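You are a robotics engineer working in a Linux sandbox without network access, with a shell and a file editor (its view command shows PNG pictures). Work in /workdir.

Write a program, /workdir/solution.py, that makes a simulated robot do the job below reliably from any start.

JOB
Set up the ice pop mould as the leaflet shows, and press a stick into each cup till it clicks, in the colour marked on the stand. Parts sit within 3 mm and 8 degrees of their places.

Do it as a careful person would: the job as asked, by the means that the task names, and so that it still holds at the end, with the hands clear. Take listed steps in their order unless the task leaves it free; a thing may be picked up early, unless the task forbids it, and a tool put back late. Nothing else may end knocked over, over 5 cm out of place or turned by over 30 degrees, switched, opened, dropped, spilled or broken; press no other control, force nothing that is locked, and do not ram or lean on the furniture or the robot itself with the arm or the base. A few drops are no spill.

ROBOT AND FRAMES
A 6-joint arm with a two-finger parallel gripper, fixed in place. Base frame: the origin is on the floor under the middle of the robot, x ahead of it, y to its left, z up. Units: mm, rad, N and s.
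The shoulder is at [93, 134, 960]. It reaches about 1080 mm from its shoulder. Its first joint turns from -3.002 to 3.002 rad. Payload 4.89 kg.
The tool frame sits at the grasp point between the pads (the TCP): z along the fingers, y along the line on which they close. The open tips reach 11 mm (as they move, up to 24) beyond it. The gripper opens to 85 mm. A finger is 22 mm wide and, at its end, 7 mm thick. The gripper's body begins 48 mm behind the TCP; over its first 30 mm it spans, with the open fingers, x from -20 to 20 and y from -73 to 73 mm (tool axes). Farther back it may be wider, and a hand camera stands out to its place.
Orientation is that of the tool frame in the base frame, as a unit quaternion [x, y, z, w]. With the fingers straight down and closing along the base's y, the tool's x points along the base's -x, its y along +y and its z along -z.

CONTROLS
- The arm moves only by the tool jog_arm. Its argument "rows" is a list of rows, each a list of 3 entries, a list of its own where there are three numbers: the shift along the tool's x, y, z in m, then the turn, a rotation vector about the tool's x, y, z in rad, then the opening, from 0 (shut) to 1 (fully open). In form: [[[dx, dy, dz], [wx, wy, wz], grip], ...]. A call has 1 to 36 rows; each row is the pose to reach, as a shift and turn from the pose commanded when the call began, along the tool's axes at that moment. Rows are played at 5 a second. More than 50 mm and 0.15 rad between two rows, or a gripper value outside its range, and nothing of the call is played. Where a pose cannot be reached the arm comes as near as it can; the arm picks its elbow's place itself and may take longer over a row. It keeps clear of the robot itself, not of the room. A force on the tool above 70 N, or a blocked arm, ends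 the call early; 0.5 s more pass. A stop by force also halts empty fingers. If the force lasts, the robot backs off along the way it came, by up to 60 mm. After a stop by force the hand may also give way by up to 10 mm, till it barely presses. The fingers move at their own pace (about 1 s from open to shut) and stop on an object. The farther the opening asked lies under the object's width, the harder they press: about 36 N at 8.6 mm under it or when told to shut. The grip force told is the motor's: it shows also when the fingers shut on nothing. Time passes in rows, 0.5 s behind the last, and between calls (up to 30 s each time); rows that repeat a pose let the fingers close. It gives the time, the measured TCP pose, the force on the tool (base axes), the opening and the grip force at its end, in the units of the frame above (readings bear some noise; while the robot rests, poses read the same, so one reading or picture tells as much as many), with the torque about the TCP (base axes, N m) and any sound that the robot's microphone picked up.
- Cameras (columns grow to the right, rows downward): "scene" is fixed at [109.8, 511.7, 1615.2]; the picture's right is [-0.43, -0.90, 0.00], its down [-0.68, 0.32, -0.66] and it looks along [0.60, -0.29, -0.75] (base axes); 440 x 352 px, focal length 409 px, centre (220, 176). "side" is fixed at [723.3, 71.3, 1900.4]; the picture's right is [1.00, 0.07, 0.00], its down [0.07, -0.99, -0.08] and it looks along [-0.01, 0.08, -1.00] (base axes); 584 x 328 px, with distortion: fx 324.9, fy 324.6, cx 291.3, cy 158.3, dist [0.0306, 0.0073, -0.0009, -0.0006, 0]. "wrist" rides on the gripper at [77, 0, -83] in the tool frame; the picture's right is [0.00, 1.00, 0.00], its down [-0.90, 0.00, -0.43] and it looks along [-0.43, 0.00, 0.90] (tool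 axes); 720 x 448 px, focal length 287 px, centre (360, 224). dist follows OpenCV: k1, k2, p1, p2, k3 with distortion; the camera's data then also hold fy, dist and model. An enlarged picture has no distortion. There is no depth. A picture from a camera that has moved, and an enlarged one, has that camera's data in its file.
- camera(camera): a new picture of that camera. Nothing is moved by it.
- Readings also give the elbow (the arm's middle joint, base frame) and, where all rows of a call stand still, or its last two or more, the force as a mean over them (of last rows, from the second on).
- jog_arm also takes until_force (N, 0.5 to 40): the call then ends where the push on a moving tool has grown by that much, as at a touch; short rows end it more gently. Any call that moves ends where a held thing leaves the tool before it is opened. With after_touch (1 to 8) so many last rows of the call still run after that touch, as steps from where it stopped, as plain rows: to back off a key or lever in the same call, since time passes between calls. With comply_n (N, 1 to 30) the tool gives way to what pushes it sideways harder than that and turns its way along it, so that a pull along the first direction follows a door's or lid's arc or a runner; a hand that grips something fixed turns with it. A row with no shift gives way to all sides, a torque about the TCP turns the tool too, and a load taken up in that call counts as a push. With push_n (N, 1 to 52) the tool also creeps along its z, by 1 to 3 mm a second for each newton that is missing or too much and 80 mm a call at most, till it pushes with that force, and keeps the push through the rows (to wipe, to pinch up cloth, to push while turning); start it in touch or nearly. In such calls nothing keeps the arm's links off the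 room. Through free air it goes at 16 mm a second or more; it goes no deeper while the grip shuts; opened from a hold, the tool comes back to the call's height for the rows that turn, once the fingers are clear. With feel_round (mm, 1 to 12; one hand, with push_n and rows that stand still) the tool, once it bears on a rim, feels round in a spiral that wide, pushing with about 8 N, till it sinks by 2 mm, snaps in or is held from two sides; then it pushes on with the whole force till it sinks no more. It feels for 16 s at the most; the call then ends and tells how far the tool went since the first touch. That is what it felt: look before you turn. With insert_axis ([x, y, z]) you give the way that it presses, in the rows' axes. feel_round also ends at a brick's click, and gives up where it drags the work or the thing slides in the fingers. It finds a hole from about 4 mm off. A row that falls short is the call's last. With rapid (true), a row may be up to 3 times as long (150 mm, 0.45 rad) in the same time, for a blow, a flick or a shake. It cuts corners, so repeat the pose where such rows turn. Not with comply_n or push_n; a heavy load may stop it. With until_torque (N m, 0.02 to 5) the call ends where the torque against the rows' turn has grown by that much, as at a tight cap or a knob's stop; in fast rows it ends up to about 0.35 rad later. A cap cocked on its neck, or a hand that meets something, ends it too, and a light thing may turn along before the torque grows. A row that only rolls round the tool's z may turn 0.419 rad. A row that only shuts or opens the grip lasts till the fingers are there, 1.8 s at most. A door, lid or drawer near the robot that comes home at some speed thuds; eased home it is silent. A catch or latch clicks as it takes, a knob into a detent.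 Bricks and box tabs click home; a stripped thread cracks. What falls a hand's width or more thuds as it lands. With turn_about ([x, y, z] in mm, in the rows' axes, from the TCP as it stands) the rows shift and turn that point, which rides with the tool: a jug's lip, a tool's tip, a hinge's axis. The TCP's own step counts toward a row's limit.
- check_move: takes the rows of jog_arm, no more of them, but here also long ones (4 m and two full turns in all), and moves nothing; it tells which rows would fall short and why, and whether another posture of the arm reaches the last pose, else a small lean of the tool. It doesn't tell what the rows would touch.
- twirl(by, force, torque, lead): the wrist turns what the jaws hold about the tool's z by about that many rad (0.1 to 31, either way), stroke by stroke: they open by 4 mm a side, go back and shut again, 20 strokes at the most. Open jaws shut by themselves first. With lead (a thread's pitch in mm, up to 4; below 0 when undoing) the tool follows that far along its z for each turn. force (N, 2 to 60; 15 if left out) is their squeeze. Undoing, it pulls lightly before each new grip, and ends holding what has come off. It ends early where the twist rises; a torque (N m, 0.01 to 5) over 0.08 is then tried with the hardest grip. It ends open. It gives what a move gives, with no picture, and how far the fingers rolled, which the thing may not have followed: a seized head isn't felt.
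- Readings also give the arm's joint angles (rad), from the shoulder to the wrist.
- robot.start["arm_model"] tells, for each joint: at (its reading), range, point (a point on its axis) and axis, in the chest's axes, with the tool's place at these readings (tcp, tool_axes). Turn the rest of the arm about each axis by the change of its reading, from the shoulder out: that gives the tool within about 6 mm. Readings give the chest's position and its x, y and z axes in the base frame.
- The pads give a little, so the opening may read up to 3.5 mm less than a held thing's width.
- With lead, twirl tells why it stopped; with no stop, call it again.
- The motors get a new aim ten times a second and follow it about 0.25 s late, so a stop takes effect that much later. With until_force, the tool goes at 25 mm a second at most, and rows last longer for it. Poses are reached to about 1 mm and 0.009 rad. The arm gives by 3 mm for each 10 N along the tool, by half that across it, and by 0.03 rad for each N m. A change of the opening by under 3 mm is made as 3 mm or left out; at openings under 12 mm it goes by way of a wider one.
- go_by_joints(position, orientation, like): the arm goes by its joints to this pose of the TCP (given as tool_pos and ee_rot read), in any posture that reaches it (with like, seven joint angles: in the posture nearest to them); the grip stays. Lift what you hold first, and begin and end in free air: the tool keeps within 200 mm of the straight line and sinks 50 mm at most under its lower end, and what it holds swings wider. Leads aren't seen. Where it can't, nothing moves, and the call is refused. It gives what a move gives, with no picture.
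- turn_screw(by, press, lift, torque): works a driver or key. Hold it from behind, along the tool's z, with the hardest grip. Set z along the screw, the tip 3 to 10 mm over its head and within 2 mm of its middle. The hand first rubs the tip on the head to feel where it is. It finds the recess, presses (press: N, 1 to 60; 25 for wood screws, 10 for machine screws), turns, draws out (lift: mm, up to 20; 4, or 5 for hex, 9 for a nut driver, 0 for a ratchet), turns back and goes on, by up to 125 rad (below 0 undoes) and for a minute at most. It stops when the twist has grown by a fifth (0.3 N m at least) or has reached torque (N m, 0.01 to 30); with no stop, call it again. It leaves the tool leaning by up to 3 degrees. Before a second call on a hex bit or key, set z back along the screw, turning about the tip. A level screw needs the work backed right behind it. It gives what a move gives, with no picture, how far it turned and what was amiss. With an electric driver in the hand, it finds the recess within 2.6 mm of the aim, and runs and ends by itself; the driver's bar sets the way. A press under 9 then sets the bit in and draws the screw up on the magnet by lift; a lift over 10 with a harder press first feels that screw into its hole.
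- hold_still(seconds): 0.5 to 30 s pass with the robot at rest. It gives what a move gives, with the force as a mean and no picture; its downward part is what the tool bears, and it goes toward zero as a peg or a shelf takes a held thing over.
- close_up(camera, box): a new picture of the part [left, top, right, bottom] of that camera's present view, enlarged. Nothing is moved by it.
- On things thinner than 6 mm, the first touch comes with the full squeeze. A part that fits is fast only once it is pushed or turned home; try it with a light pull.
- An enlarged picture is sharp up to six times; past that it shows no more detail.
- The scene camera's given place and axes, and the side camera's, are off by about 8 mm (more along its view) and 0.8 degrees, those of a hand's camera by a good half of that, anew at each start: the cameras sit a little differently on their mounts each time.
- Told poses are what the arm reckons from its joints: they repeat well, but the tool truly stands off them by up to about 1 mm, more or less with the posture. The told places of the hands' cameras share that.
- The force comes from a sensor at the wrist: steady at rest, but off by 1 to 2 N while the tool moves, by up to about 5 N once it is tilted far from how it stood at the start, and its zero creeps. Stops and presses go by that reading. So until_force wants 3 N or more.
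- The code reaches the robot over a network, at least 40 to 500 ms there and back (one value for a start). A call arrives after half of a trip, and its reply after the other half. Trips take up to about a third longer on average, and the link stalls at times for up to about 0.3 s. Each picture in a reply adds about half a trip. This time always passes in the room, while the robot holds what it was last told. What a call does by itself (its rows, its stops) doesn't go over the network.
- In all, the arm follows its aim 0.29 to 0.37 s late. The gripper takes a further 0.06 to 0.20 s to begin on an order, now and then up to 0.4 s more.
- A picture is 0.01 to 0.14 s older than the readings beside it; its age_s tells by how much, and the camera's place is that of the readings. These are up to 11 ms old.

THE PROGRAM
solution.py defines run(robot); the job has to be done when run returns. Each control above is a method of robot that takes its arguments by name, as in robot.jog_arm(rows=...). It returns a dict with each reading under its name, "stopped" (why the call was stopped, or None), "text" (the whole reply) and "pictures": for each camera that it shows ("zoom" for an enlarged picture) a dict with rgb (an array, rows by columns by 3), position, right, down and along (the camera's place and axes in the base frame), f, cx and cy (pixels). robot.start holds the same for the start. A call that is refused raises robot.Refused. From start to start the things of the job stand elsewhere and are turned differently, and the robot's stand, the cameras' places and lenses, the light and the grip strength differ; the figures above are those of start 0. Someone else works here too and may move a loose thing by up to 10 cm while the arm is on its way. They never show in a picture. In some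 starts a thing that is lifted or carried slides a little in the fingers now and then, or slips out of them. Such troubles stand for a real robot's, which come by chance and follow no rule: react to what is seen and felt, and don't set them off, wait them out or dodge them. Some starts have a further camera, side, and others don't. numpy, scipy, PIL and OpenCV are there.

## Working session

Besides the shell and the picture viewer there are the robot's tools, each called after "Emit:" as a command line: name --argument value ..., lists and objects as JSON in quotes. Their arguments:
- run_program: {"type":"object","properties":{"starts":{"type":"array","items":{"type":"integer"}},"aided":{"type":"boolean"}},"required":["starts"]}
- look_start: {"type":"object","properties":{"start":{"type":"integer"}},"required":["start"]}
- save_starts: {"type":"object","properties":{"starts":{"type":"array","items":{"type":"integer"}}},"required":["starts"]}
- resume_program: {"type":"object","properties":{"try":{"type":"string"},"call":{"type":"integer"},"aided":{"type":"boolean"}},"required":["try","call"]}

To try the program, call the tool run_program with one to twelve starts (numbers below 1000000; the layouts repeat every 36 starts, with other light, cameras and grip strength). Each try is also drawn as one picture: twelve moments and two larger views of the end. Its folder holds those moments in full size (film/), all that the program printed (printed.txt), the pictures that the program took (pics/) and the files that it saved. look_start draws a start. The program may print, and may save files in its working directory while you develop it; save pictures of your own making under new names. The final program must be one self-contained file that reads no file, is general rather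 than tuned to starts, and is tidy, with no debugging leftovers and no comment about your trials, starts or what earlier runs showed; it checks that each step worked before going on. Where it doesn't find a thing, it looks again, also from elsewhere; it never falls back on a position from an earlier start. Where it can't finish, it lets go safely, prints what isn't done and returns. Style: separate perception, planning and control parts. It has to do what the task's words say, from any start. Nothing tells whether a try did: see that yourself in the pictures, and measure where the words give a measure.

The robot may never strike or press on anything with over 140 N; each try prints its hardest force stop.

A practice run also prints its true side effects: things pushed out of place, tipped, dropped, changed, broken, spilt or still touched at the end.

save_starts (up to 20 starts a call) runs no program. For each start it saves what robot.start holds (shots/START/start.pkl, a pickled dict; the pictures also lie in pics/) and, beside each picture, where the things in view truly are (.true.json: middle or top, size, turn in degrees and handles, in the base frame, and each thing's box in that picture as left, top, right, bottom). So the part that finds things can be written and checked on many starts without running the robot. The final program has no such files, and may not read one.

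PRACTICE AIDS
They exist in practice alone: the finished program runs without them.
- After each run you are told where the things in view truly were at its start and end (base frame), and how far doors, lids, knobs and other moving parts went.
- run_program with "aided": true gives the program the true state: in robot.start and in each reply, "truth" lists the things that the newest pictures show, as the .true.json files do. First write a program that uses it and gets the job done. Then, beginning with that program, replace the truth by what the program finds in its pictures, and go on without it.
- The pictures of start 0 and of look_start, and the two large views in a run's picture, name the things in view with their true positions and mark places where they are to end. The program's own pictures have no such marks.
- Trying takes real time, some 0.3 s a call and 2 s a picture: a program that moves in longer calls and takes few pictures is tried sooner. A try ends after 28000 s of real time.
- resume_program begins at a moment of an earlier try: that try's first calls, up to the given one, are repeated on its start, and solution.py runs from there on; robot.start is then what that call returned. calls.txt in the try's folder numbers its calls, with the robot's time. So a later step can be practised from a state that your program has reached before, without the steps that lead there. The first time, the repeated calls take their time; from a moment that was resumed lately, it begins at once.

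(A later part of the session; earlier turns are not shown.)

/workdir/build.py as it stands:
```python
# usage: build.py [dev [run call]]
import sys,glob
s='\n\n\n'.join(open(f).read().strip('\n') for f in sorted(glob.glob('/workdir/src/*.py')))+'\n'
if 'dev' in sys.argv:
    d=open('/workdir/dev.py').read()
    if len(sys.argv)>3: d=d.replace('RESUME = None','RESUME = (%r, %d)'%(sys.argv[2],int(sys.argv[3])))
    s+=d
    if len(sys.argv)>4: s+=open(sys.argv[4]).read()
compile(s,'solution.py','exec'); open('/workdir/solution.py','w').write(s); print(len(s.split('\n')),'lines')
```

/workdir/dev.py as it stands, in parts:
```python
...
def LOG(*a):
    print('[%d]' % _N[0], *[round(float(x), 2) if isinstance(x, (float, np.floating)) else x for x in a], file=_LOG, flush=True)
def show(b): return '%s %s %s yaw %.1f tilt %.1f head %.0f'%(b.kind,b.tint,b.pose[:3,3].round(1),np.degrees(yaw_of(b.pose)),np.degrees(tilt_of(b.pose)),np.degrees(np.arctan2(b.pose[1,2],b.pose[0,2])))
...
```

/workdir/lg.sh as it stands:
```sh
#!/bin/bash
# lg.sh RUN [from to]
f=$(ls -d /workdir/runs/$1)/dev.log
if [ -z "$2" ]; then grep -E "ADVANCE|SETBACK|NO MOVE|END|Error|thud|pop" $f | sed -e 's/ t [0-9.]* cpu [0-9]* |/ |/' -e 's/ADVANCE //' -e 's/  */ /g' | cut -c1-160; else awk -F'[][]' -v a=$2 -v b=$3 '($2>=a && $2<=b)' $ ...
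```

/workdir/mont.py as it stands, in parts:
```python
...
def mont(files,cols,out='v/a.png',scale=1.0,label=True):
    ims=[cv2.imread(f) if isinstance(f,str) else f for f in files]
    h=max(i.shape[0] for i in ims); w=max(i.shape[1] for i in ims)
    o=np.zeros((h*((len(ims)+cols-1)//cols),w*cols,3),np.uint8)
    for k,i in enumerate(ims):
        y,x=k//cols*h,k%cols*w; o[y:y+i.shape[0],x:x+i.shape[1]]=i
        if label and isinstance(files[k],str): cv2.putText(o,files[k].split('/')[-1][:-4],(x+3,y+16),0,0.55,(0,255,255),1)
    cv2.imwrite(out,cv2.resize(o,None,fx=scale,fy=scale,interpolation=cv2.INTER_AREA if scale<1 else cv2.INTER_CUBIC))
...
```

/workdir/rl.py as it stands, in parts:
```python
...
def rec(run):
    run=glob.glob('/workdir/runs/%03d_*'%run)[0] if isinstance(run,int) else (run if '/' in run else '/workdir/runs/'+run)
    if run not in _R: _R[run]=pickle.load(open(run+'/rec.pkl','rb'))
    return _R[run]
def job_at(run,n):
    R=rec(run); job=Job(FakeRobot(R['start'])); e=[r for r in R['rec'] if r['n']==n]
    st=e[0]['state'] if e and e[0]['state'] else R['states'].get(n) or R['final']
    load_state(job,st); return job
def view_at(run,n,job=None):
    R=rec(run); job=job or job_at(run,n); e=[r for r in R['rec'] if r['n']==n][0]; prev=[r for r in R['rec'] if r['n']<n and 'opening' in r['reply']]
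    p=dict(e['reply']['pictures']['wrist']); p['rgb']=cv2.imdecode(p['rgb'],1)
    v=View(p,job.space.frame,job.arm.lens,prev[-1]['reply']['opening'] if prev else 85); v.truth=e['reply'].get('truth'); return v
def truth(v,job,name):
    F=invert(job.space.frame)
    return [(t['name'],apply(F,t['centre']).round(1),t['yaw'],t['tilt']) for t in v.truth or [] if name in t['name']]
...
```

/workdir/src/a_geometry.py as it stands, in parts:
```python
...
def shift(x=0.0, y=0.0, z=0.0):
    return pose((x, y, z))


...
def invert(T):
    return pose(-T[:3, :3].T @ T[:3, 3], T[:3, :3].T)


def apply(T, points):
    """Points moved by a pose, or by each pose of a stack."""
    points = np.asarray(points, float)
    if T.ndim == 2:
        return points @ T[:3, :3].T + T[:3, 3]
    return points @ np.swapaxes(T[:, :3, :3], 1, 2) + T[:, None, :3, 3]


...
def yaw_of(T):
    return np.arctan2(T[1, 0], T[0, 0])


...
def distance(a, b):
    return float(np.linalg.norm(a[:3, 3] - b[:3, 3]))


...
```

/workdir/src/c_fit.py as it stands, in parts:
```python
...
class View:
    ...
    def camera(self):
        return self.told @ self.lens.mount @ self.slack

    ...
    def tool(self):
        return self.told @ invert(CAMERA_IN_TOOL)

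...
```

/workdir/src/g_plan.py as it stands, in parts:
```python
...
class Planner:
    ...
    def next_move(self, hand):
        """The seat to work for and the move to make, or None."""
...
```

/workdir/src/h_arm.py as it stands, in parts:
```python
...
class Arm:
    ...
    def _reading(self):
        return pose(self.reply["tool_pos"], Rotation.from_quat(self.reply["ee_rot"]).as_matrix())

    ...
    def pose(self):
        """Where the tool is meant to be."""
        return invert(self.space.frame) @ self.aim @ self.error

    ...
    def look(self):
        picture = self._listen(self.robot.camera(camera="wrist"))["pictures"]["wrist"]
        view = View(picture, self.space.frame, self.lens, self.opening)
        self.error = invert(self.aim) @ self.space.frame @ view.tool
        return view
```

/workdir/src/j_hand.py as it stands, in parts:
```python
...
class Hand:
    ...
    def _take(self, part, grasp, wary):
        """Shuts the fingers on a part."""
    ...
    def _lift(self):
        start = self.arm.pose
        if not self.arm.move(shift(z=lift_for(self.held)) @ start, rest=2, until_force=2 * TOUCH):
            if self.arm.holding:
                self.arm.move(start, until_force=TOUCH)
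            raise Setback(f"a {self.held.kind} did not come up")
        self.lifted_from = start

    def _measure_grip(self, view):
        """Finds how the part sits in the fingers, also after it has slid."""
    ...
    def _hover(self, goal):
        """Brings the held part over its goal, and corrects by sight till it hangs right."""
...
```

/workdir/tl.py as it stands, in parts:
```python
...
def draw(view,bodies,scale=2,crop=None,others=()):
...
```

```bash
cd /workdir && ./lg.sh 019_start2 60 63;  ./lg.sh 019_start2 82 110; ./lg.sh 019_start2 177 210;  cat > t1.py <<'E'
exec(open('rl.py').read())
run='019_start2'; R=rec(run)
for n in (88,94,99,104,109,114,119,124,187,203,209):
    try: job=job_at(run,n); v=view_at(run,n); print(n,v.tool[:3,3],np.degrees(yaw_of(v.tool)).round(2),truth(v,job,'rail')[:2],truth(v,job,'stand'))
    except Exception as e: print(n,'-')
E
python3 t1.py
```

```text
[61] jog 6 { 5.0} [-201.4 101.7 39.8] F [-0.1 0.5 -0.7] op 58.4 ff 0.0 
[62] jog 3 {} [-201.4 101.7 39.8] F [ 0.1 0.1 -0.8] op 43.9 ff 24.1 
[63] jog 7 { 10.0} [-201.4 101.6 73.5] F [ 0.1 0.4 -1.2] op 37.2 ff 0.1 stopped in row 4: the held thing left the tool
[63] SETBACK a rail did not come up
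[82] confirm True rail blue [-224.8 100. 26.8] yaw -0.9 tilt 0.1 head -56 moved [ 0.1 -0.2 0.4 0.2 0.2 -0. ] edges 0.92/211 share 0.98/0.91
[84] jog 6 { 5.0} [-200.7 99.5 40.7] F [-0.1 0.6 -0.9] op 58.4 ff 0.0 
[85] jog 3 {} [-200.7 99.5 41. ] F [-0.5 0.4 -0.8] op 43.9 ff 30.6 
[86] jog 7 { 10.0} [-200.4 99.4 80.5] F [-1. -0.3 -1.5] op 43.9 ff 29.9 
[87] confirm True rail blue [-224.7 99.3 66.6] yaw -1.1 tilt 0.4 head 90 moved [-0.1 -0.1 -0.2 -0.3 -0.1 -0.3] edges 0.95/178 share 0.98/0.77
[89] confirm True rail blue [ -0.3 30.9 114.2] yaw 0.0 tilt 0.5 head 70 moved [-0.1 -0. 0. -0.1 -0. -0. ] edges 0.92/178 share 0.98/0.77
[89] mould True [ 1.3 -1.5 9.3] yaw -0.02
[89] follow [-0.2 0.1 9.4]
[89] hover: tool [ 25. 32.3 102.3] part [-0.2 32.1 88.4] lean 0 grip [25.1 -0.1 13.9] slant 0.2 off [-0.1 1. -0.3 -0.5 -0.1 -0. ]
[91] jog 8 { 5.0} [ 24.6 32.8 118.8] F [-1.1 -0.4 -1.1] op 43.9 ff 30.1 stopped in row 5: force
[94] confirm True rail blue [ -0.3 31.3 114.3] yaw 0.0 tilt 0.5 head 73 moved [ 0. -0. -0. -0. 0. 0.] edges 0.92/178 share 0.98/0.77
[94] mould True [ 1.3 -1.6 9.1] yaw -0.04
[94] follow [-0.2 0.1 9.4]
[94] hover: tool [ 24.9 32.3 102.3] part [-0.2 32.1 88.4] lean 0 grip [25.1 -0.1 13.9] slant 0.2 off [-0.1 0.7 -0.2 -0.5 -0.1 -0. ]
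[96] jog 8 { 5.0} [ 26.8 33.1 119.8] F [ 0.1 0.7 -0.5] op 43.9 ff 30.3 stopped in row 6: force
[99] confirm True rail blue [ 0.4 31.3 114.2] yaw 0.0 tilt 0.2 head -5 moved [ 0. -0. -0. -0. -0.1 0. ] edges 0.94/178 share 0.98/0.77
[99] mould True [ 0.8 -1.2 9.1] yaw -0.06
[99] follow [-0.2 0.1 9.4]
[99] hover: tool [ 24.9 32.3 102.3] part [-0.2 32.1 88.4] lean 0 grip [25.1 -0.1 13.9] slant 0.3 off [ 0.7 0.8 -0.3 -0. -0.1 -0. ]
[101] jog 8 { 5.0} [ 22.9 32.4 118.6] F [ 1.2 0.1 -1.4] op 43.9 ff 29.8 stopped in row 5: force
[104] confirm True rail blue [ 0.1 30.8 114.2] yaw 0.0 tilt 0.4 head 77 moved [ 0. 0. -0. 0. -0. 0.] edges 0.93/178 share 0.98/0.77
[104] mould True [ 0.7 -1. 9.7] yaw -0.05
[104] follow [-0.2 0.1 9.4]
[104] hover: tool [ 24.9 32.3 102.3] part [-0.2 32.1 88.4] lean 0 grip [25.1 -0.1 13.9] slant 0.2 off [ 0.3 1.1 -0.3 -0.4 -0. -0. ]
[106] jog 8 { 5.0} [ 26. 35.2 119.9] F [ 0.6 0.4 -1.5] op 43.9 ff 30.2 stopped in row 6: force
[109] confirm True rail blue [ -0.2 31.9 113.9] yaw 0.0 tilt 0.4 head 98 moved [-0. -0. -0. -0.1 -0.1 0. ] edges 0.93/178 share 0.98/0.77
[109] mould True [ 1.7 -1.1 9.2] yaw -0.03
[109] follow [-0.2 0.1 9.4]
[109] hover: tool [ 25. 32.3 102.3] part [-0.2 32.1 88.4] lean 0 grip [25.2 -0.1 13.9] slant 0.3 off [ 0. 0. -0.5 -0.5 0.1 -0. ]
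[177] mould True [-0.1 0.1 9.3] yaw 0.09
[177] SURVEY 7 views; marks ['red', 'yellow', 'green'] seated 0 loose 14 board [-0.1 -0.1] yaw 0.0
[177] ADVANCE front rail cpu 75 | rail blue [-224.9 99.6 26.5] yaw -0.8 tilt 0.1 head -29 -> ToSeat cost 0.8+0.5 w 44 slant 0 lean 0/0
[178] jog 3 {} [ 3.6 -52. 317.2] F [ 1. 0.6 -0.3] op 58.0 ff 0.1 
[180] confirm True rail blue [-225.1 99.2 26.9] yaw -0.9 tilt 0.1 head 40 moved [-0.2 -0.4 0.4 -0.1 -0. -0.1] edges 0.93/211 share 0.98/0.91
[182] jog 6 { 5.0} [-200.2 99.7 40.2] F [ 0.8 0.3 -0.2] op 58.0 ff 0.1 
[183] jog 3 {} [-200.6 98.4 40.5] F [1. 0.6 0. ] op 43.9 ff 24.5 
[184] jog 7 { 10.0} [-200.4 98.6 80.1] F [ 0.1 0.6 -1.7] op 43.9 ff 24.2 
[185] confirm True rail blue [-224.9 98.5 66.3] yaw -0.9 tilt 0.1 head -133 moved [-0.3 -0.2 0. 0.2 0.3 0. ] edges 0.89/178 share 0.98/0.77
[187] confirm True rail blue [ -0.3 -32.6 114.8] yaw 0.2 tilt 1.1 head 83 moved [-0.4 -0.1 0.4 -0.6 0.1 0. ] edges 0.97/180 share 0.98/0.77
[187] mould True [-0.3 0.8 9.3] yaw -0.19
[187] follow [-0.1 0.1 9.3]
[187] hover: tool [ 25.7 -31.8 101.7] part [ 0. -32. 88.3] lean 1 grip [25.7 -0.3 13.3] slant 0.6 off [-0.3 0.4 0.5 -1.1 -0.1 0.1]
[189] jog 8 { 5.0} [ 24.8 -31.9 102.5] F [0.3 0. 1.8] op 43.9 ff 24.4 stopped in row 8: force
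[190] jog 3 {} [ 24.7 -31.9 102.5] F [0.7 0.6 0. ] op 53.2 ff 0.1 
[191] jog 8 { 10.0} [ 24.6 -31.9 152.3] F [ 0.1 0.3 -1.6] op 53.2 ff 0.1 
[192] confirm True rail blue [ 0.6 -32.3 87.4] yaw 0.1 tilt 0.5 head -173 moved [ 0.6 -0.3 -1.9 0. -0.6 0. ] edges 0.94/194 share 0.98/0.91
[192] SEATED front rail
[193] ADVANCE back rail cpu 77 | rail blue [225. 101.8 26.1] yaw 0.0 tilt 0.2 head -46 -> ToSeat cost 6.1+2.1 w 44 slant 31 lean 31/31
[194] jog 3 {} [ 24.4 -31.8 189.8] F [ 0.4 0.3 -1.1] op 53.2 ff 0.0 
[196] confirm True rail blue [224.7 101.2 26.2] yaw 0.0 tilt 0.2 head 146 moved [-0.3 -0.6 0.1 -0.2 -0.3 -0. ] edges 0.98/279 share 0.98/1.00
[198] jog 6 { 5.0} [189.9 103.3 41.8] F [ 0. -0.4 0.3] op 53.2 ff 0.1 
[199] jog 3 {} [190. 103.3 42.1] F [-0.1 -1. 0.6] op 45.2 ff 29.2 
[200] jog 7 { 10.0} [190.1 103.5 81.8] F [-0.7 0.1 -0.9] op 45.2 ff 29.6 
[201] confirm True rail blue [224.1 99.9 65.8] yaw -1.7 tilt 0.1 head -145 moved [-0.4 -0.6 0.3 0.5 -0. -1.3] edges 0.95/271 share 0.92/1.00
[203] confirm True rail blue [ -1.1 31.4 114. ] yaw -0.1 tilt 0.6 head 51 moved [-0.1 0. -0. -0.1 0. -0.1] edges 0.96/271 share 0.87/1.00
[203] mould True [-0.5 -0.2 9.7] yaw -0.02
[203] follow [-0.1 0.1 9.3]
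[203] hover: tool [-33.7 34.4 104.1] part [-0.1 32. 88.3] lean 31 grip [-21.4 1.1 30.5] slant 30.7 off [-0.9 0.4 0.3 -0.5 -0.3 0.1]
[205] jog 8 { 5.0} [-33.1 34.7 120.1] F [ 0.4 -0.1 -0.3] op 45.2 ff 29.9 stopped in row 5: force
[208] confirm True rail blue [ -0.6 31.4 114.1] yaw -0.4 tilt 0.3 head 110 moved [-0. -0.1 0.1 -0.3 -0.2 -0.3] edges 0.96/270 share 0.87/1.00
[208] mould True [-0. -0.3 9.5] yaw -0.05
[208] follow [-0.1 0.1 9.3]
[208] hover: tool [-33.7 34.3 104.1] part [-0.1 32. 88.3] lean 30 grip [-21.4 0.9 30.4] slant 30.4 off [-0.7 0.2 -0.1 -0.5 0.1 -0.3]
[210] jog 8 { 5.0} [-32. 34.5 121.1] F [-0. 0.1 0.6] op 45.2 ff 29.5 stopped in row 6: force
88 -
94 [ 24.84  31.62 128.16] -179.62 [('blue rail', array([ -0.3,  31.9, 113.9]), -45.0, 0), ('blue rail', array([224.6, 101.2,  26.9]), -45.0, 0)] [('mould stand', array([-1. ,  0.1, 54.9]), -45.0, 0)]
99 [ 25.63  31.52 128.04] -179.63 [('blue rail', array([  0.4,  31.2, 113.9]), -45.0, 1), ('blue rail', array([224.6, 101.2,  26.9]), -45.0, 0)] [('mould stand', array([-1. ,  0.1, 54.9]), -45.0, 0)]
104 [ 25.25  31.15 128.04] -179.65 [('blue rail', array([  0.4,  31.2, 114.9]), -45.0, 0), ('blue rail', array([224.6, 101.2,  26.9]), -45.0, 0)] [('mould stand', array([-1. ,  0.1, 54.9]), -45.0, 0)]
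109 [ 25.02  32.23 127.79] -179.67 [('blue rail', array([ -0.3,  31.9, 113.9]), -45.0, 0), ('blue rail', array([224.6, 101.2,  26.9]), -45.0, 0)] [('mould stand', array([-1. ,  0.1, 54.9]), -45.0, 0)]
114 [ 25.61  31.74 128.29] -179.67 [('blue rail', array([  0.4,  31.2, 114.9]), -45.0, 1), ('blue rail', array([224.6, 101.2,  26.9]), -45.0, 0)] [('mould stand', array([-1. ,  0.1, 54.9]), -45.0, 0)]
119 [ 25.68  31.61 128.32] -179.67 [('blue rail', array([  0.4,  31.2, 113.9]), -45.0, 0), ('blue rail', array([224.6, 101.2,  26.9]), -45.0, 0)] [('mould stand', array([-1. ,  0.1, 54.9]), -45.0, 0)]
124 [ 25.54  31.19 128.12] -179.67 [('blue rail', array([  0.4,  31.2, 113.9]), -45.0, 0), ('blue rail', array([224.6, 101.2,  26.9]), -45.0, 0)] [('mould stand', array([-1. ,  0.1, 54.9]), -45.0, 0)]
187 [ 25.42 -32.17 128.16] -179.84 [('blue rail', array([ -0.3, -33.1, 114.9]), -45.0, 1), ('blue rail', array([224.6, 101.2,  26.9]), -45.0, 0)] [('mould stand', array([-1. ,  0.1, 54.9]), -45.0, 0)]
203 [-34.72  34.03 129.94] -178.38 [('blue rail', array([ -0.3, -31.7,  88.9]), -45.0, 0), ('blue rail', array([ -1. ,  31.2, 113.9]), -45.0, 1)] [('mould stand', array([-1. ,  0.1, 54.9]), -45.0, 0)]
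209 -
```

```bash
cd /workdir && cat > x_rail.py <<'E'
def experiment(job, robot):
    hand, arm = job.hand, job.arm
    seat, move = job.planner.next_move(arm.pose)
    hand._take(move.part, move.grasp, False); hand._lift(); hand._measure_grip(arm.look())
    tool = hand._hover(move.goal).tool
    up = shift(z=21) @ tool; down = shift(z=9) @ tool
    def stand(): 
        t = [t for t in robot.camera(camera='wrist')['truth'] if 'stand' in t['name']]
        return t and t[0]['centre']
    for force in (5.0, 15.0):
        for y in (-1.6, -0.8, 0, 0.8, 1.6):
            out = []
            for x in (-2.4, -1.6, -0.8, 0, 0.8, 1.6):
                arm.move(shift(x, y) @ up, rest=2); p = apply(invert(job.space.frame), arm.reply['tool_pos'])
                ok = arm.move(shift(x, y) @ down, step=4.0, until_force=force)
                out.append('%s(%.1f,%.1f)' % ('IN ' if ok else '-- ', *(p - tool[:3, 3])[:2]))
                arm.move(shift(x, y) @ up)
            LOG('MAP', force, ' '.join(out))
        LOG('MAP stand', stand())
    for x, y in ((2.5, 0), (0, 2.5), (-2.5, -2.5)):
        arm.move(shift(x, y) @ up, rest=2); arm.move(shift(x, y) @ down, step=4.0, until_force=4.0)
        r = robot.jog_arm(rows=[[[0, 0, 0], [0, 0, 0], arm.asked_opening / 85]] * 5, push_n=8, feel_round=5)
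        LOG('MAP feel', x, y, apply(invert(job.space.frame), r['tool_pos']) - tool[:3, 3], r['text'][-600:].replace('\n', ' / '))
        arm.reply = r; arm.aim, arm.error = arm._reading(), np.eye(4)
        arm.move(shift(z=up[2, 3] - arm.pose[2, 3]) @ arm.pose); LOG('MAP stand', stand())
E
python3 build.py dev 019_start2 79 x_rail.py
```

```text
2193 lines
```

Emit:
resume_program --try "019_start2" --call 79 --aided true

```text
start 2: the program ran to its end; ended at 522 s after 207 calls; force stops 0; side effects: mould rail is still touched; picture: runs/020_start2/film.png
truly, at the start (base frame, mm): blue rail middle [725.0, 322.0, 766.0], turned -45.0 degrees; blue rail middle [1044.0, 4.0, 766.0], turned -45.0 degrees; mould cup middle [538.0, 358.0, 756.0], turned -126.0 degrees; mould cup middle [489.0, 303.0, 781.0], turned -40.0 degrees; mould cup middle [694.0, 62.0, 781.0], turned -129.0 degrees; mould cup middle [562.0, 197.0, 781.0], turned -152.0 degrees; mould cup middle [661.0, 279.0, 790.0], turned -45.0 degrees; mould cup middle [892.0, 257.0, 781.0], turned 26.0 degrees; red pop stick middle [1017.0, -235.0, 763.0], turned 171.0 degrees; yellow pop stick middle [740.0, -5.0, 763.0], turned 104.0 degrees; green pop stick middle [1122.0, 51.0, 763.0], turned -2.0 degrees; red pop stick middle [1076.0, -159.0, 763.0], turned 54.0 degrees; yellow pop stick middle [955.0, -14.0, 804.0], turned -45.0 degrees; green pop stick middle [953.0, -163.0, 763.0], turned 145.0 degrees; mould stand middle [813.0, 92.0, 794.0], turned -45.0 degrees
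truly, at the end (base frame, mm): blue rail middle [834.0, 113.0, 850.0], turned -44.0 degrees; blue rail middle [1044.0, 4.0, 766.0], turned -45.0 degrees; mould cup middle [538.0, 358.0, 756.0], turned -126.0 degrees; mould cup middle [489.0, 303.0, 781.0], turned -40.0 degrees; mould cup middle [694.0, 62.0, 781.0], turned -129.0 degrees; mould cup middle [562.0, 197.0, 781.0], turned -152.0 degrees; mould cup middle [661.0, 279.0, 790.0], turned -45.0 degrees; mould cup middle [892.0, 257.0, 781.0], turned 26.0 degrees; red pop stick middle [1017.0, -235.0, 763.0], turned 171.0 degrees; yellow pop stick middle [740.0, -5.0, 763.0], turned 104.0 degrees; green pop stick middle [749.0, 487.0, 763.0], turned 75.0 degrees; red pop stick middle [588.0, 474.0, 763.0], turned 165.0 degrees; yellow pop stick middle [955.0, -14.0, 804.0], turned -45.0 degrees; green pop stick middle [953.0, -163.0, 763.0], turned 145.0 degrees; mould stand middle [813.0, 92.0, 794.0], turned -45.0 degrees; mould board middle [838.0, 117.0, 775.0], turned -45.0 degrees
```

```bash
cd /workdir && grep -E "MAP|hover|confirm" runs/020_start2/dev.log | cut -c1-900
```

```text
[82]    confirm True rail blue [-224.7   99.9   26.8] yaw -0.9 tilt 0.1 head -163 moved [ 0.1 -0.3  0.4  0.2  0.   0. ] edges 0.93/211 share 0.98/0.91
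[87]    confirm True rail blue [-224.9   99.6   66.6] yaw -0.9 tilt 0.2 head 101 moved [ 0.2 -0.2  0.2 -0.2 -0.1  0.1] edges 0.94/176 share 0.98/0.77
[89]    confirm True rail blue [  0.2  31.  114.2] yaw -0.3 tilt 0.5 head 62 moved [-0.  -0.1  0.1 -0.3  0.  -0. ] edges 0.93/178 share 0.98/0.77
[89]    hover: tool [ 24.6  32.3 101.9] part [-0.2 32.1 88.4] lean 0 grip [24.8 -0.3 13.4] slant 0.3 off [ 0.4  1.1 -0.3 -0.4 -0.2 -0.4]
[107] MAP 5.0 -- (-3.2,-1.4) -- (-2.8,-1.4) -- (-1.1,-1.1) IN (-0.9,-1.1) -- (-0.4,-1.8) -- (0.5,-1.5)
[125] MAP 5.0 -- (-3.2,-0.7) -- (-2.3,-1.2) -- (-2.1,-1.1) IN (-0.8,-1.0) -- (-0.3,-0.9) -- (0.3,-1.2)
[143] MAP 5.0 -- (-3.4,-0.6) -- (-3.2,-0.8) IN (-1.7,-0.6) IN (-0.9,-0.6) IN (-0.1,-0.7) -- (0.3,-0.9)
[161] MAP 5.0 -- (-3.5,-0.1) -- (-2.6,-0.4) IN (-1.6,-0.2) IN (-0.9,-0.6) -- (-0.2,-0.7) -- (0.6,-0.8)
[179] MAP 5.0 -- (-3.3,0.6) -- (-2.4,-0.1) IN (-1.8,0.1) IN (-0.9,-0.3) IN (-0.1,0.9) -- (0.9,0.6)
[180] MAP stand [813.0, 92.0, 794.0]
[198] MAP 15.0 -- (-3.4,-3.0) -- (-2.5,-3.4) -- (-2.4,-3.5) -- (-0.5,-3.7) -- (-0.8,-3.5) -- (0.4,-3.9)
[216] MAP 15.0 -- (-2.9,-3.5) -- (-3.0,-3.5) -- (-1.5,-3.2) -- (-1.6,-3.3) -- (-0.2,-2.8) -- (0.5,-3.4)
[234] MAP 15.0 -- (-2.6,-2.6) -- (-2.3,-2.9) -- (-2.6,-2.9) -- (-0.7,-2.8) -- (-0.6,-2.6) -- (0.1,-3.3)
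[252] MAP 15.0 -- (-2.8,-2.5) -- (-2.9,-2.5) -- (-2.2,-3.0) -- (-0.6,-3.0) -- (-0.9,-2.9) -- (1.5,-2.8)
[270] MAP 15.0 -- (-3.3,-2.3) -- (-2.5,-2.8) IN (-1.7,-1.9) -- (-1.2,-2.7) IN (-0.0,-2.3) -- (0.1,-2.9)
[271] MAP stand [813.0, 92.0, 794.0]
[274] MAP feel 2.5 0 [-0.5  0.1 -0. ] ool_pos: [853.6, 97.1, 841.0] / ee_rot: [0.382, 0.924, 0.007, -0.021] / ft_force: [0.7, 0.1, 2.2] / mean force: [0.61, -0.3, 5.29] / torque: [0.3, 0.37, 0.07] / opening: 43.9 / finger_force: 24.4 / joint angles: [-0.054, 0.888, 0.0, 1.051, 1.906, 1.545, 0.73] / elbow: [390.1, -10.9, 1228.1] / joints allow a turn about the tool's z of: [2.269, -3.665] / the tool went since the first touch: [1.4, 5.2, -17.3] / chest position: [0.2, 0.0, 960.1] / chest axes: [[1.0, 0.0, 0.0], [0.0, 1.0, 0.0], [0.0, 0.0, 1.0]] / stopped in row 5: it sank and bears again, or is held from two sides; the commanded pose is now the measured one
[276] MAP stand [813.0, 92.0, 794.0]
[279] MAP feel 0 2.5 [-1.   0.2 -0. ]  [853.3, 97.5, 841.0] / ee_rot: [0.388, 0.921, 0.006, -0.017] / ft_force: [2.3, -0.8, 1.2] / mean force: [-0.54, -1.06, 3.69] / torque: [-0.01, 0.17, 0.02] / opening: 43.9 / finger_force: 24.9 / joint angles: [-0.054, 0.885, 0.0, 1.061, 1.918, 1.546, 0.744] / elbow: [389.1, -11.1, 1229.0] / joints allow a turn about the tool's z of: [2.269, -3.665] / the tool went since the first touch: [-1.9, -1.2, -15.6] / chest position: [0.1, 0.0, 960.1] / chest axes: [[1.0, 0.0, 0.0], [0.0, 1.0, 0.0], [0.0, 0.0, 1.0]] / stopped in row 5: it sank and bears again, or is held from two sides; the commanded pose is now the measured one
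[281] MAP stand [813.0, 92.0, 794.0]
[284] MAP feel -2.5 -2.5 [-0.5 -1.4  7.3] s: [852.5, 96.0, 848.3] / ee_rot: [0.372, 0.928, 0.01, -0.013] / ft_force: [-0.2, -0.1, 1.0] / mean force: [1.65, -1.11, 5.27] / torque: [-0.03, -0.04, 0.02] / opening: 43.9 / finger_force: 23.7 / joint angles: [-0.056, 0.869, 0.0, 1.072, 1.923, 1.543, 0.705] / elbow: [385.1, -11.0, 1233.8] / joints allow a turn about the tool's z of: [2.269, -3.665] / the tool went since the first touch: [1.7, -1.1, -9.4] / chest position: [0.1, 0.0, 960.1] / chest axes: [[1.0, 0.0, 0.0], [0.0, 1.0, 0.0], [0.0, 0.0, 1.0]] / stopped in row 5: it sank and bears again, or is held from two sides; the commanded pose is now the measured one
[286] MAP stand [813.0, 92.0, 794.0]
```

```bash
cd /workdir && ./lg.sh 019_start7 19 34; ./lg.sh 019_start7 | tail -12; ./lg.sh 019_start12 | grep -v cup
```

```text
[19] reframe [ 0.9 -4.7 -3.9 0. 0. 0.6]
[19] mould True [0. 0.3 9.3] yaw 0.01
[19] SURVEY 7 views; marks ['red', 'yellow', 'green'] seated 0 loose 14 board [-0. 0.] yaw -0.0
[19] ADVANCE back rail cpu 30 | stick green [415.4 143.1 19.9] yaw -41.7 tilt 105.0 head -175 -> ToParking disc cost 7.8+1.7 w 4 slant 78 lean 46/29
[20] jog 3 {} [ 0.8 -21.5 322.8] F [-1.1 -0.3 -1.5] op 18.3 ff 0.0 
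[22] confirm True stick green [415. 143.2 20.3] yaw -50.2 tilt 104.2 head -175 moved [-0.5 0. 0.3 0.1 -0.9 3.9] edges 0.84/152 share 0.99/1.00
[24] jog 6 { 5.0} [403.5 117.6 48.7] F [ 1.2 -3.2 -0.3] op 18.3 ff 0.2 
[25] jog 3 {} [403.3 117.8 47.8] F [ 1.3 -2.3 -2.1] op 4.3 ff 38.5 
[26] jog 7 { 10.0} [403.6 117.6 87.3] F [ 1.6 -2.5 -2.9] op 4.3 ff 39.0 
[27] confirm True stick green [416.6 140.3 61.4] yaw -49.6 tilt 110.1 head 177 moved [-0.1 2.8 1.4 -0.8 -4.1 3.4] edges 0.76/115 share 0.95/0.67
[29] confirm True stick green [-42. 187.2 55.8] yaw -52.0 tilt 106.5 head -150 moved [-0.2 -3.6 1.3 -0.5 0.1 4. ] edges 0.80/122 share 0.99/0.67
[29] hover: tool [-50.8 178. 56.6] part [-40. 185. 19.5] lean 20 grip [-0.8 0.7 39.3] slant 86.8 off [ 2.3 -1.4 -3.3 0.5 1. 0.1]
[31] jog 11 { 5.0} [-50.3 177.2 55.9] F [ 0.5 -0.5 0.3] op 4.0 ff 39.0 
[32] jog 3 {} [-50.3 177.2 55.9] F [ 0.5 -0.6 -1. ] op 12.7 ff 0.1 
[33] jog 8 { 10.0} [-65.5 168.5 102.3] F [ 1.3 -0.8 -1. ] op 12.7 ff 0.2 
[34] confirm False stick green [-40. 185. 18.] yaw -52.2 tilt 107.0 head -150 moved [0. 0. 0. 0. 0. 0.] edges 0.18/156 share 0.58/1.00
[34] SETBACK the stick is not seen where it was put
[354] back left stick | stick red [-54.1 32.9 106. ] yaw -5.1 tilt 0.6 head 139 -> ToSeat in place cost 0.3+0.5 w 12 slant 0 lean 1/0
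[366] back left stick | stick red [-54.9 33.6 105. ] yaw -5.2 tilt 0.4 head 32 -> ToSeat in place cost 0.4+0.5 w 12 slant 0 lean 0/0
[378] back left stick | stick red [-55.2 33.4 104.1] yaw -5.5 tilt 0.3 head 28 -> ToSeat in place cost 0.4+0.5 w 12 slant 0 lean 0/0
[390] back left stick | stick red [-54.4 33.6 104.5] yaw -4.9 tilt 0.3 head 71 -> ToSeat in place cost 0.4+0.5 w 12 slant 0 lean 0/0
[402] back left stick | stick red [-54.7 33.8 104.4] yaw -4.9 tilt 0.2 head 62 -> ToSeat in place cost 0.4+0.5 w 12 slant 0 lean 0/0
[414] back left stick | stick red [-54.9 33.4 104.3] yaw -5.1 tilt 0.4 head 57 -> ToSeat in place cost 0.4+0.5 w 12 slant 0 lean 0/0
[426] front right stick | stick green [-48. 192.8 19.8] yaw 135.8 tilt 109.3 head -138 -> ToSeat cost 5.6+2.4 w 24 slant 67 lean 42/68
[433] SETBACK the fingers met something on the way to a stick
[446] NO MOVE
[446] NO MOVE
[446] NO MOVE
[446] END cpu 134
[19] back rail | stick green [375.5 91.2 19. ] yaw 120.3 tilt 107.5 head 105 -> ToParking stem cost 9.0+2.9 w 10 slant 153 lean 59/46
[34] SETBACK the stick is not seen where it was put
[50] back rail | rail blue [-225.6 101.3 26.8] yaw 0.0 tilt 0.1 head -51 -> ToSeat cost 0.4+0.5 w 44 slant 0 lean 0/0
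[66] front rail | rail blue [225.1 101.5 26.2] yaw 0.1 tilt 0.3 head -103 -> ToSeat cost 5.3+1.9 w 44 slant 21 lean 21/22
[203] back left stick | stick red [305.3 25.8 76.6] yaw 179.5 tilt 1.9 head -27 -> ToSeat cost 1.3+1.3 w 12 slant 23 lean 21/23
[211] SETBACK the stick cannot be put down as it is held
[211] SETBACK the stick cannot be put down as it is held
[232] back left stick | stick red [304.9 25.6 77.6] yaw -177.7 tilt 1.4 head 31 -> ToSeat cost 1.3+1.3 w 12 slant 22 lean 21/23
[250] back middle stick | stick yellow [ 51.2 -139.6 20.8] yaw 70.8 tilt 107.0 head -92 -> ToSeat cost 3.7+2.0 w 14 slant 45 lean 62/45
[268] back middle stick | stick yellow [ 1.8 32.1 106.8] yaw -3.1 tilt 2.9 head -38 -> ToSeat in place cost 0.3+0.5 w 12 slant 0 lean 3/0
[280] back right stick | stick green [-442.4 110.5 19.5] yaw 128.2 tilt 110.0 head -149 -> ToParking cost 1.3+0.5 w 24 slant 112 lean 3/6
[283] SETBACK the stick is turned another way
[283] back right stick | stick green [-440.3 111.2 17.1] yaw 115.9 tilt 111.3 head -148 -> ToParking cost 1.4+0.5 w 24 slant 112 lean 1/6
[303] back right stick | stick green [-439.3 24.1 17.2] yaw -36.6 tilt 110.8 head -121 -> ToSeat cost 4.7+3.2 w 24 slant 75 lean 36/75
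[311] SETBACK the stick cannot be put down as it is held
[337] back right stick | stick green [-441.3 24. 19.1] yaw 157.8 tilt 110.5 head -121 -> ToSeat cost 4.3+2.3 w 24 slant 60 lean 50/60
[341] SETBACK the stick is turned another way
[341] back right stick | stick green [-439.5 25. 17.1] yaw 144.6 tilt 111.3 head -120 -> ToSeat cost 4.8+3.2 w 24 slant 75 lean 36/75
[349] SETBACK the stick cannot be put down as it is held
 if len(_REC) > MAXCALLS or _SB[0] > MAXSETBACKS: raise KeyboardInterrupt('development limit')
[350] END cpu 114
```

```bash
cd /workdir && ./lg.sh 019_start7 | grep -B1 SETBACK | grep -v "^--" | sed -n 3,9p;  ./lg.sh 019_start7 354 366; cat > t1.py <<'E'
exec(open('rl.py').read())
ims=[]
for run,ns in (('019_start7',(29,34,429)),('019_start12',(34,))):
  for n in ns:
    job=job_at(run,n); v=view_at(run,n,job); g=[b for b in job.scene.loose if b.tint=='green']
    print(n,[show(b) for b in g],truth(v,job,'green'))
    b=min(g,key=lambda b:distance(b.pose,v.tool))
    ims.append(draw(v,[b],scale=1))
mont(ims,2)
E
python3 t1.py
```

```text
[308] front right stick | stick green [-48.2 193.4 19.1] yaw 138.1 tilt 109.0 head -138 -> ToSeat cost 5.6+2.4 w 24 slant 67 lean 41/67
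[314] SETBACK the fingers met something on the way to a stick
[331] front right stick | stick green [-47.9 193.1 19.5] yaw 137.1 tilt 109.9 head -138 -> ToSeat cost 6.6+2.4 w 24 slant 67 lean 42/68
[338] SETBACK the fingers met something on the way to a stick
[426] front right stick | stick green [-48. 192.8 19.8] yaw 135.8 tilt 109.3 head -138 -> ToSeat cost 5.6+2.4 w 24 slant 67 lean 42/68
[433] SETBACK the fingers met something on the way to a stick
[354] jog 12 {} [-211.5 144.3 324.4] F [-1. 0.3 0.1] op 37.5 ff 0.1 out of reach, approached as far as the arm can: row 1 (row 1: joint 3 at its end (1 is at the shoulder
[354] mould True [1.1 1.3 9.9] yaw -0.14
[354] SURVEY 6 views; marks ['red', 'yellow', 'green'] seated 12 loose 2 board [0.2 0.9] yaw -0.1
[354] ADVANCE back left stick cpu 116 | stick red [-54.1 32.9 106. ] yaw -5.1 tilt 0.6 head 139 -> ToSeat in place cost 0.3+0.5 w 12 slant 0 lean 1/0
[355] jog 3 {} [-211.5 144.1 324.4] F [-0.8 0.1 0.3] op 25.7 ff 0.0 hardest press of base, trunk or arm so far: 54 N / stops so far: 2
[356] jog 11 {} [-54.7 34.4 194.7] F [-0.1 -0.8 0. ] op 25.7 ff 0.1 hardest press of base, trunk or arm so far: 54 N / stops so far: 2
[357] confirm True stick red [-54.6 32.8 105.2] yaw -6.1 tilt 0.9 head 109 moved [-0.5 -0.2 -0.7 -0.4 0.1 -0.9] edges 0.91/88 share 0.99/0.67
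[358] jog 1 {} [-54.9 32.8 188.8] F [ 0.3 -0.7 0. ] op 25.7 ff 0.0 hardest press of base, trunk or arm so far: 54 N / stops so far: 2
[359] jog 6 { 5.0} [-54. 32.5 144.1] F [ 0.3 -0.1 0.5] op 25.7 ff 0.1 hardest press of base, trunk or arm so far: 54 N / stops so far: 2
[360] jog 3 {} [-53.9 32.5 144.1] F [-0.4 -0.6 0.2] op 12.1 ff 43.0 hardest press of base, trunk or arm so far: 54 N / stops so far: 2
[361] jog 2 {} [-53.8 32.6 144.2] F [ 0.2 -0.5 0. ] op 12.1 ff 42.6 hardest press of base, trunk or arm so far: 54 N / stops so far: 2
[362] jog 6 { 14.0} [-53.8 32.8 143.9] F [-1.1 -2.2 12.3] op 12.1 ff 43.1 hardest press of base, trunk or arm so far: 54 N / stops so far: 2
[363] jog 2 {} [-53.8 32.8 144. ] F [ 0.1 -0.7 0.4] op 12.1 ff 42.9 hardest press of base, trunk or arm so far: 54 N / stops so far: 2
[364] jog 3 {} [-53.8 32.8 144. ] F [ 0.3 -0.6 -0.1] op 20.8 ff 0.1 hardest press of base, trunk or arm so far: 54 N / stops so far: 2
[365] jog 8 { 10.0} [-54. 32.7 193.9] F [ 0.1 -0.3 -0.9] op 20.8 ff 0.0 hardest press of base, trunk or arm so far: 54 N / stops so far: 2
[366] confirm True stick red [-54.9 33.6 105. ] yaw -5.2 tilt 0.4 head 32 moved [-0.2 0.2 -0.5 -0.2 0.3 -5. ] edges 0.89/89 share 0.99/0.67
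[366] ADVANCE back left stick cpu 118 | stick red [-54.9 33.6 105. ] yaw -5.2 tilt 0.4 head 32 -> ToSeat in place cost 0.4+0.5 w 12 slant 0 lean 0/0
29 ['stick green [265.2   0.   76.3] yaw 155 tilt 1.9 head -82', 'stick green [416.6 140.3  61.4] yaw -50 tilt 110.1 head 177'] [('green pop stick', array([-33.3, 191.9,  59.5]), 88.0, 101), ('green pop stick', array([264. ,  -0.1,  64.5]), 116.0, 2)]
34 ['stick green [265.2   0.   76.3] yaw 155 tilt 1.9 head -82', 'stick green [-40. 185.  18.] yaw -52 tilt 107.0 head -150'] [('green pop stick', array([-41. , 198.2,  23.5]), 91.0, 110), ('green pop stick', array([264. ,  -0.1,  64.5]), 116.0, 2)]Traceback (most recent call last):
  File "/workdir/t1.py", line 5, in <module>
    job=job_at(run,n); v=view_at(run,n,job); g=[b for b in job.scene.loose if b.tint=='green']
                         ~~~~~~~^^^^^^^^^^^
  File "<string>", line 18, in view_at
KeyError: 'wrist'
```

View /workdir/v/a.png

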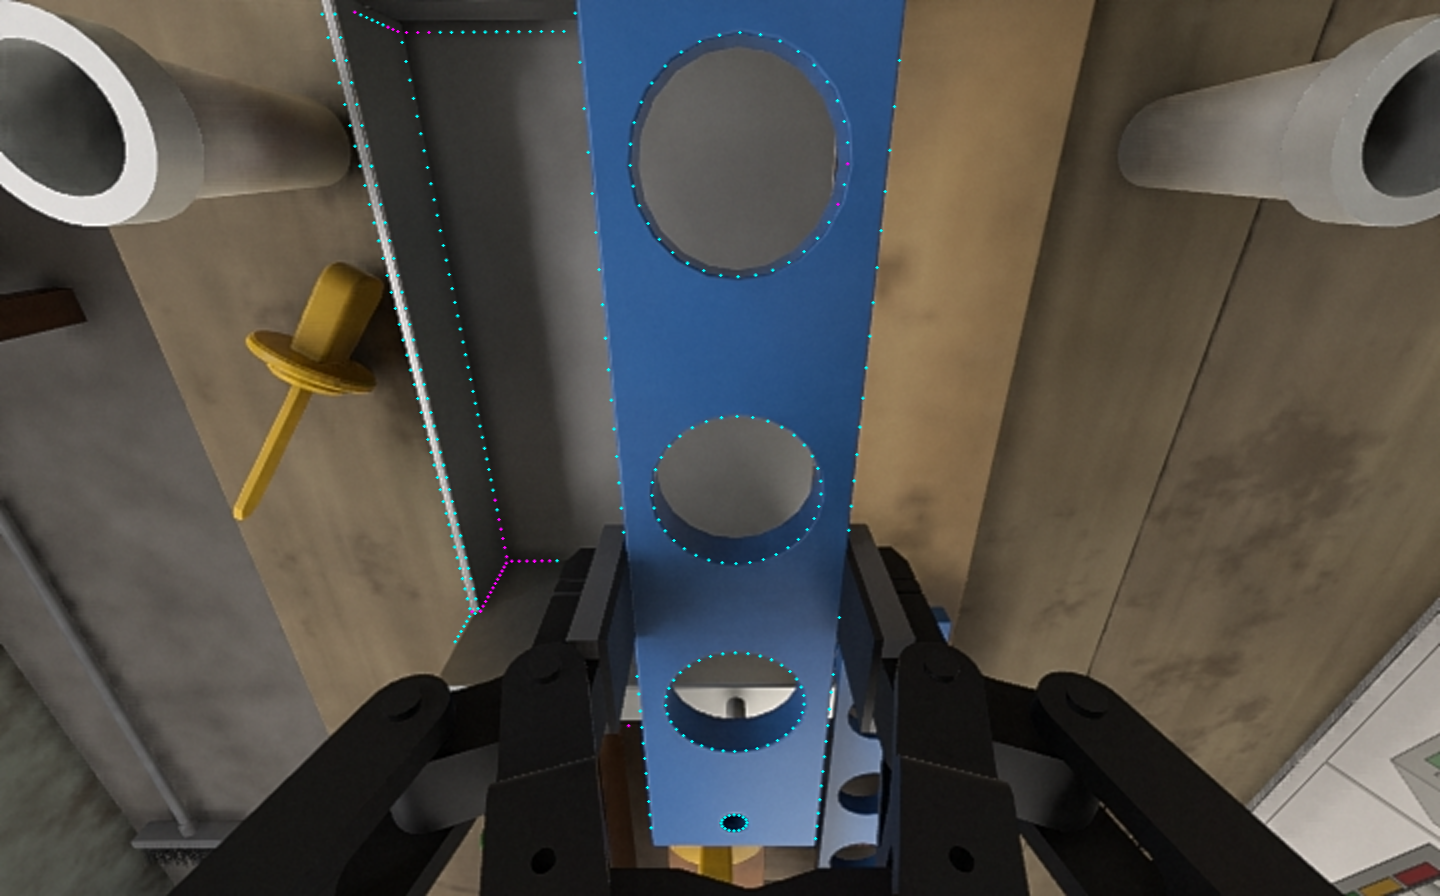

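```bash
cd /workdir && grep -l "hardest press" runs/0*/dev.log; grep -n -m3 "hardest press" runs/019_start7/dev.log | cut -c1-400; ./lg.sh 019_start7 308 316;  ./lg.sh 019_start7 331 354 | cut -c1-250; python3 - <<'E'
exec(open('/workdir/rl.py').read())
R=rec('019_start7')
for e in R['rec']:
    if 'hardest' in e['reply']['text'] or 'out of reach' in e['reply']['text']:
        print(e['n'],e['reply']['text']); break
E
```

```text
runs/019_start7/dev.log
299:[313]     jog 6 {'until_force': 5.0} t 698.0 [-87.7 158.1  52.4] F [ 2.3 -2.6 -1.7] op 37.5 ff 0.0 the forearm leant on something, up to 66 N / hardest press of base, trunk or arm so far: 54 N / stops so far: 1 / stopped in row 6: the arm was blocked (forearm on something outside)
300:[314]     jog 2 {} t 699.1 [-99.3 147.7  69.9] F [ 2.1 -2.7 -1.6] op 37.5 ff 0.1 hardest press of base, trunk or arm so far: 54 N / stops so far: 1
302:[315]     jog 8 {} t 701.4 [-100.5  147.8  195.3] F [ 2.1 -2.9 -2.3] op 37.5 ff 0.0 hardest press of base, trunk or arm so far: 54 N / stops so far: 1
[308] ADVANCE front right stick cpu 103 | stick green [-48.2 193.4 19.1] yaw 138.1 tilt 109.0 head -138 -> ToSeat cost 5.6+2.4 w 24 slant 67 lean 41/67
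[309] jog 3 {} [ 51.2 -31.1 189.1] F [-2.1 0.7 -0.9] op 37.5 ff 0.1 
[311] confirm True stick green [-47.5 193.5 19.1] yaw 136.1 tilt 110.0 head -138 moved [-0.4 0.1 -0.5 -1.1 0.1 5.4] edges 0.84/155 share 0.99/1.00
[313] jog 6 { 5.0} [-87.7 158.1 52.4] F [ 2.3 -2.6 -1.7] op 37.5 ff 0.0 the forearm leant on something, up to 66 N / hardest press of base, trunk or arm so far: 54 N / st
[314] jog 2 {} [-99.3 147.7 69.9] F [ 2.1 -2.7 -1.6] op 37.5 ff 0.1 hardest press of base, trunk or arm so far: 54 N / stops so far: 1
[314] SETBACK the fingers met something on the way to a stick
[315] jog 8 {} [-100.5 147.8 195.3] F [ 2.1 -2.9 -2.3] op 37.5 ff 0.0 hardest press of base, trunk or arm so far: 54 N / stops so far: 1
[316] jog 36 {} [-263.3 -74. 271.8] F [ 1.2 -2.6 -1.7] op 37.5 ff 0.0 hardest press of base, trunk or arm so far: 54 N / stops so far: 1
[331] mould True [ 1.2 1. 10. ] yaw -0.04
[331] SURVEY 7 views; marks ['red', 'yellow', 'green'] seated 13 loose 1 board [0.5 0.8] yaw -0.1
[331] ADVANCE front right stick cpu 109 | stick green [-47.9 193.1 19.5] yaw 137.1 tilt 109.9 head -138 -> ToSeat cost 6.6+2.4 w 24 slant 67 lean 42/68
[332] jog 3 {} [ 20.5 -2.2 322.2] F [-0.1 -0.5 -1.2] op 37.5 ff 0.0 hardest press of base, trunk or arm so far: 54 N / stops so far: 1
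[333] jog 36 {} [-94.4 138.1 155.9] F [ 2.3 -3. -1.6] op 37.5 ff 0.1 hardest press of base, trunk or arm so far: 54 N / stops so far: 1
[334] jog 7 {} [-101.4 148.4 68.9] F [ 2. -2.7 -1.6] op 37.5 ff 0.0 hardest press of base, trunk or arm so far: 54 N / stops so far: 1
[335] confirm True stick green [-47.8 193.4 19.3] yaw 135.5 tilt 110.1 head -138 moved [ 0. 0.3 -0.1 -0.2 0.1 4.1] edges 0.87/155 share 0.99/1.00
[336] jog 1 {} [-100.6 143.9 60.7] F [ 2.3 -3. -1.8] op 37.5 ff 0.0 hardest press of base, trunk or arm so far: 54 N / stops so far: 1
[337] jog 6 { 5.0} [-90.2 154.3 52.3] F [ 2.3 -3.4 -2.5] op 37.5 ff 0.0 the forearm leant on something, up to 48 N / hardest press of base, trunk or arm so far: 54 N / st
[338] jog 2 {} [-101.4 144.7 67.5] F [ 2.4 -2.5 -2.3] op 37.5 ff 0.1 hardest press of base, trunk or arm so far: 54 N / stops so far: 2
[338] SETBACK the fingers met something on the way to a stick
[339] jog 8 {} [-100. 149. 198.4] F [ 2.5 -2.9 -2.6] op 37.5 ff 0.2 hardest press of base, trunk or arm so far: 54 N / stops so far: 2
[340] jog 36 {} [-297.7 -91.4 272.5] F [ 1.7 -2.4 -2. ] op 37.5 ff 0.0 hardest press of base, trunk or arm so far: 54 N / stops so far: 2
[341] jog 12 {} [-347.8 -153.5 291. ] F [ 2.1 -2.8 -2.3] op 37.5 ff 0.0 hardest press of base, trunk or arm so far: 54 N / stops so far: 2
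[343] jog 13 {} [ -23.8 -229. 223.1] F [ 1. -3.5 -2.9] op 37.5 ff 0.0 hardest press of base, trunk or arm so far: 54 N / stops so far: 2
[345] jog 12 {} [ 263.3 -173.1 293.8] F [ 1. -2.5 -2.6] op 37.5 ff 0.0 hardest press of base, trunk or arm so far: 54 N / stops so far: 2
[347] jog 36 {} [191.8 36.6 301. ] F [ 1.3 -1.5 -0.1] op 37.5 ff 0.0 hardest press of base, trunk or arm so far: 54 N / stops so far: 2
[348] jog 6 {} [184.9 54.3 301.3] F [ 1.5 -1.5 -0.1] op 37.5 ff 0.1 hardest press of base, trunk or arm so far: 54 N / stops so far: 2
[350] jog 10 {} [ -2.9 152.7 300.1] F [ 1.2 -0.5 0.3] op 37.5 ff 0.1 hardest press of base, trunk or arm so far: 54 N / stops so far: 2
[352] jog 27 {} [-214.3 142.5 320.8] F [-0.4 0.1 0.1] op 37.5 ff 0.0 hardest press of base, trunk or arm so far: 54 N / stops so far: 2
[354] jog 12 {} [-211.5 144.3 324.4] F [-1. 0.3 0.1] op 37.5 ff 0.1 out of reach, approached as far as the arm can: row 1 (row 1: joint 3 at its end (1 is at the shoulder
[354] mould True [1.1 1.3 9.9] yaw -0.14
[354] SURVEY 6 views; marks ['red', 'yellow', 'green'] seated 12 loose 2 board [0.2 0.9] yaw -0.1
[354] ADVANCE back left stick cpu 116 | stick red [-54.1 32.9 106. ] yaw -5.1 tilt 0.6 head 139 -> ToSeat in place cost 0.3+0.5 w 12 slant 0 lean 1/0
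313 time: 698.0
tool_pos: [793.7, 336.7, 791.9]
ee_rot: [0.933, -0.028, 0.358, 0.005]
ft_force: [-0.2, -3.5, -1.7]
torque: [0.32, -0.05, 0.23]
opening: 37.5
finger_force: 0.0
joint angles: [0.339, 0.918, 0.0, 1.567, 3.18, 1.824, -2.834]
elbow: [376.1, 119.1, 1218.1]
joints allow a turn about the tool's z of: [5.76, -0.175]
the forearm leant on something, up to 66 N
chest position: [0.1, -0.0, 960.1]
chest axes: [[1.0, 0.0, 0.0], [0.0, 1.0, 0.0], [0.0, 0.0, 1.0]]
hardest press of base, trunk or arm so far: 54 N
stops so far: 1
stopped in row 6: the arm was blocked (forearm on something outside); the commanded pose is now the measured one
```

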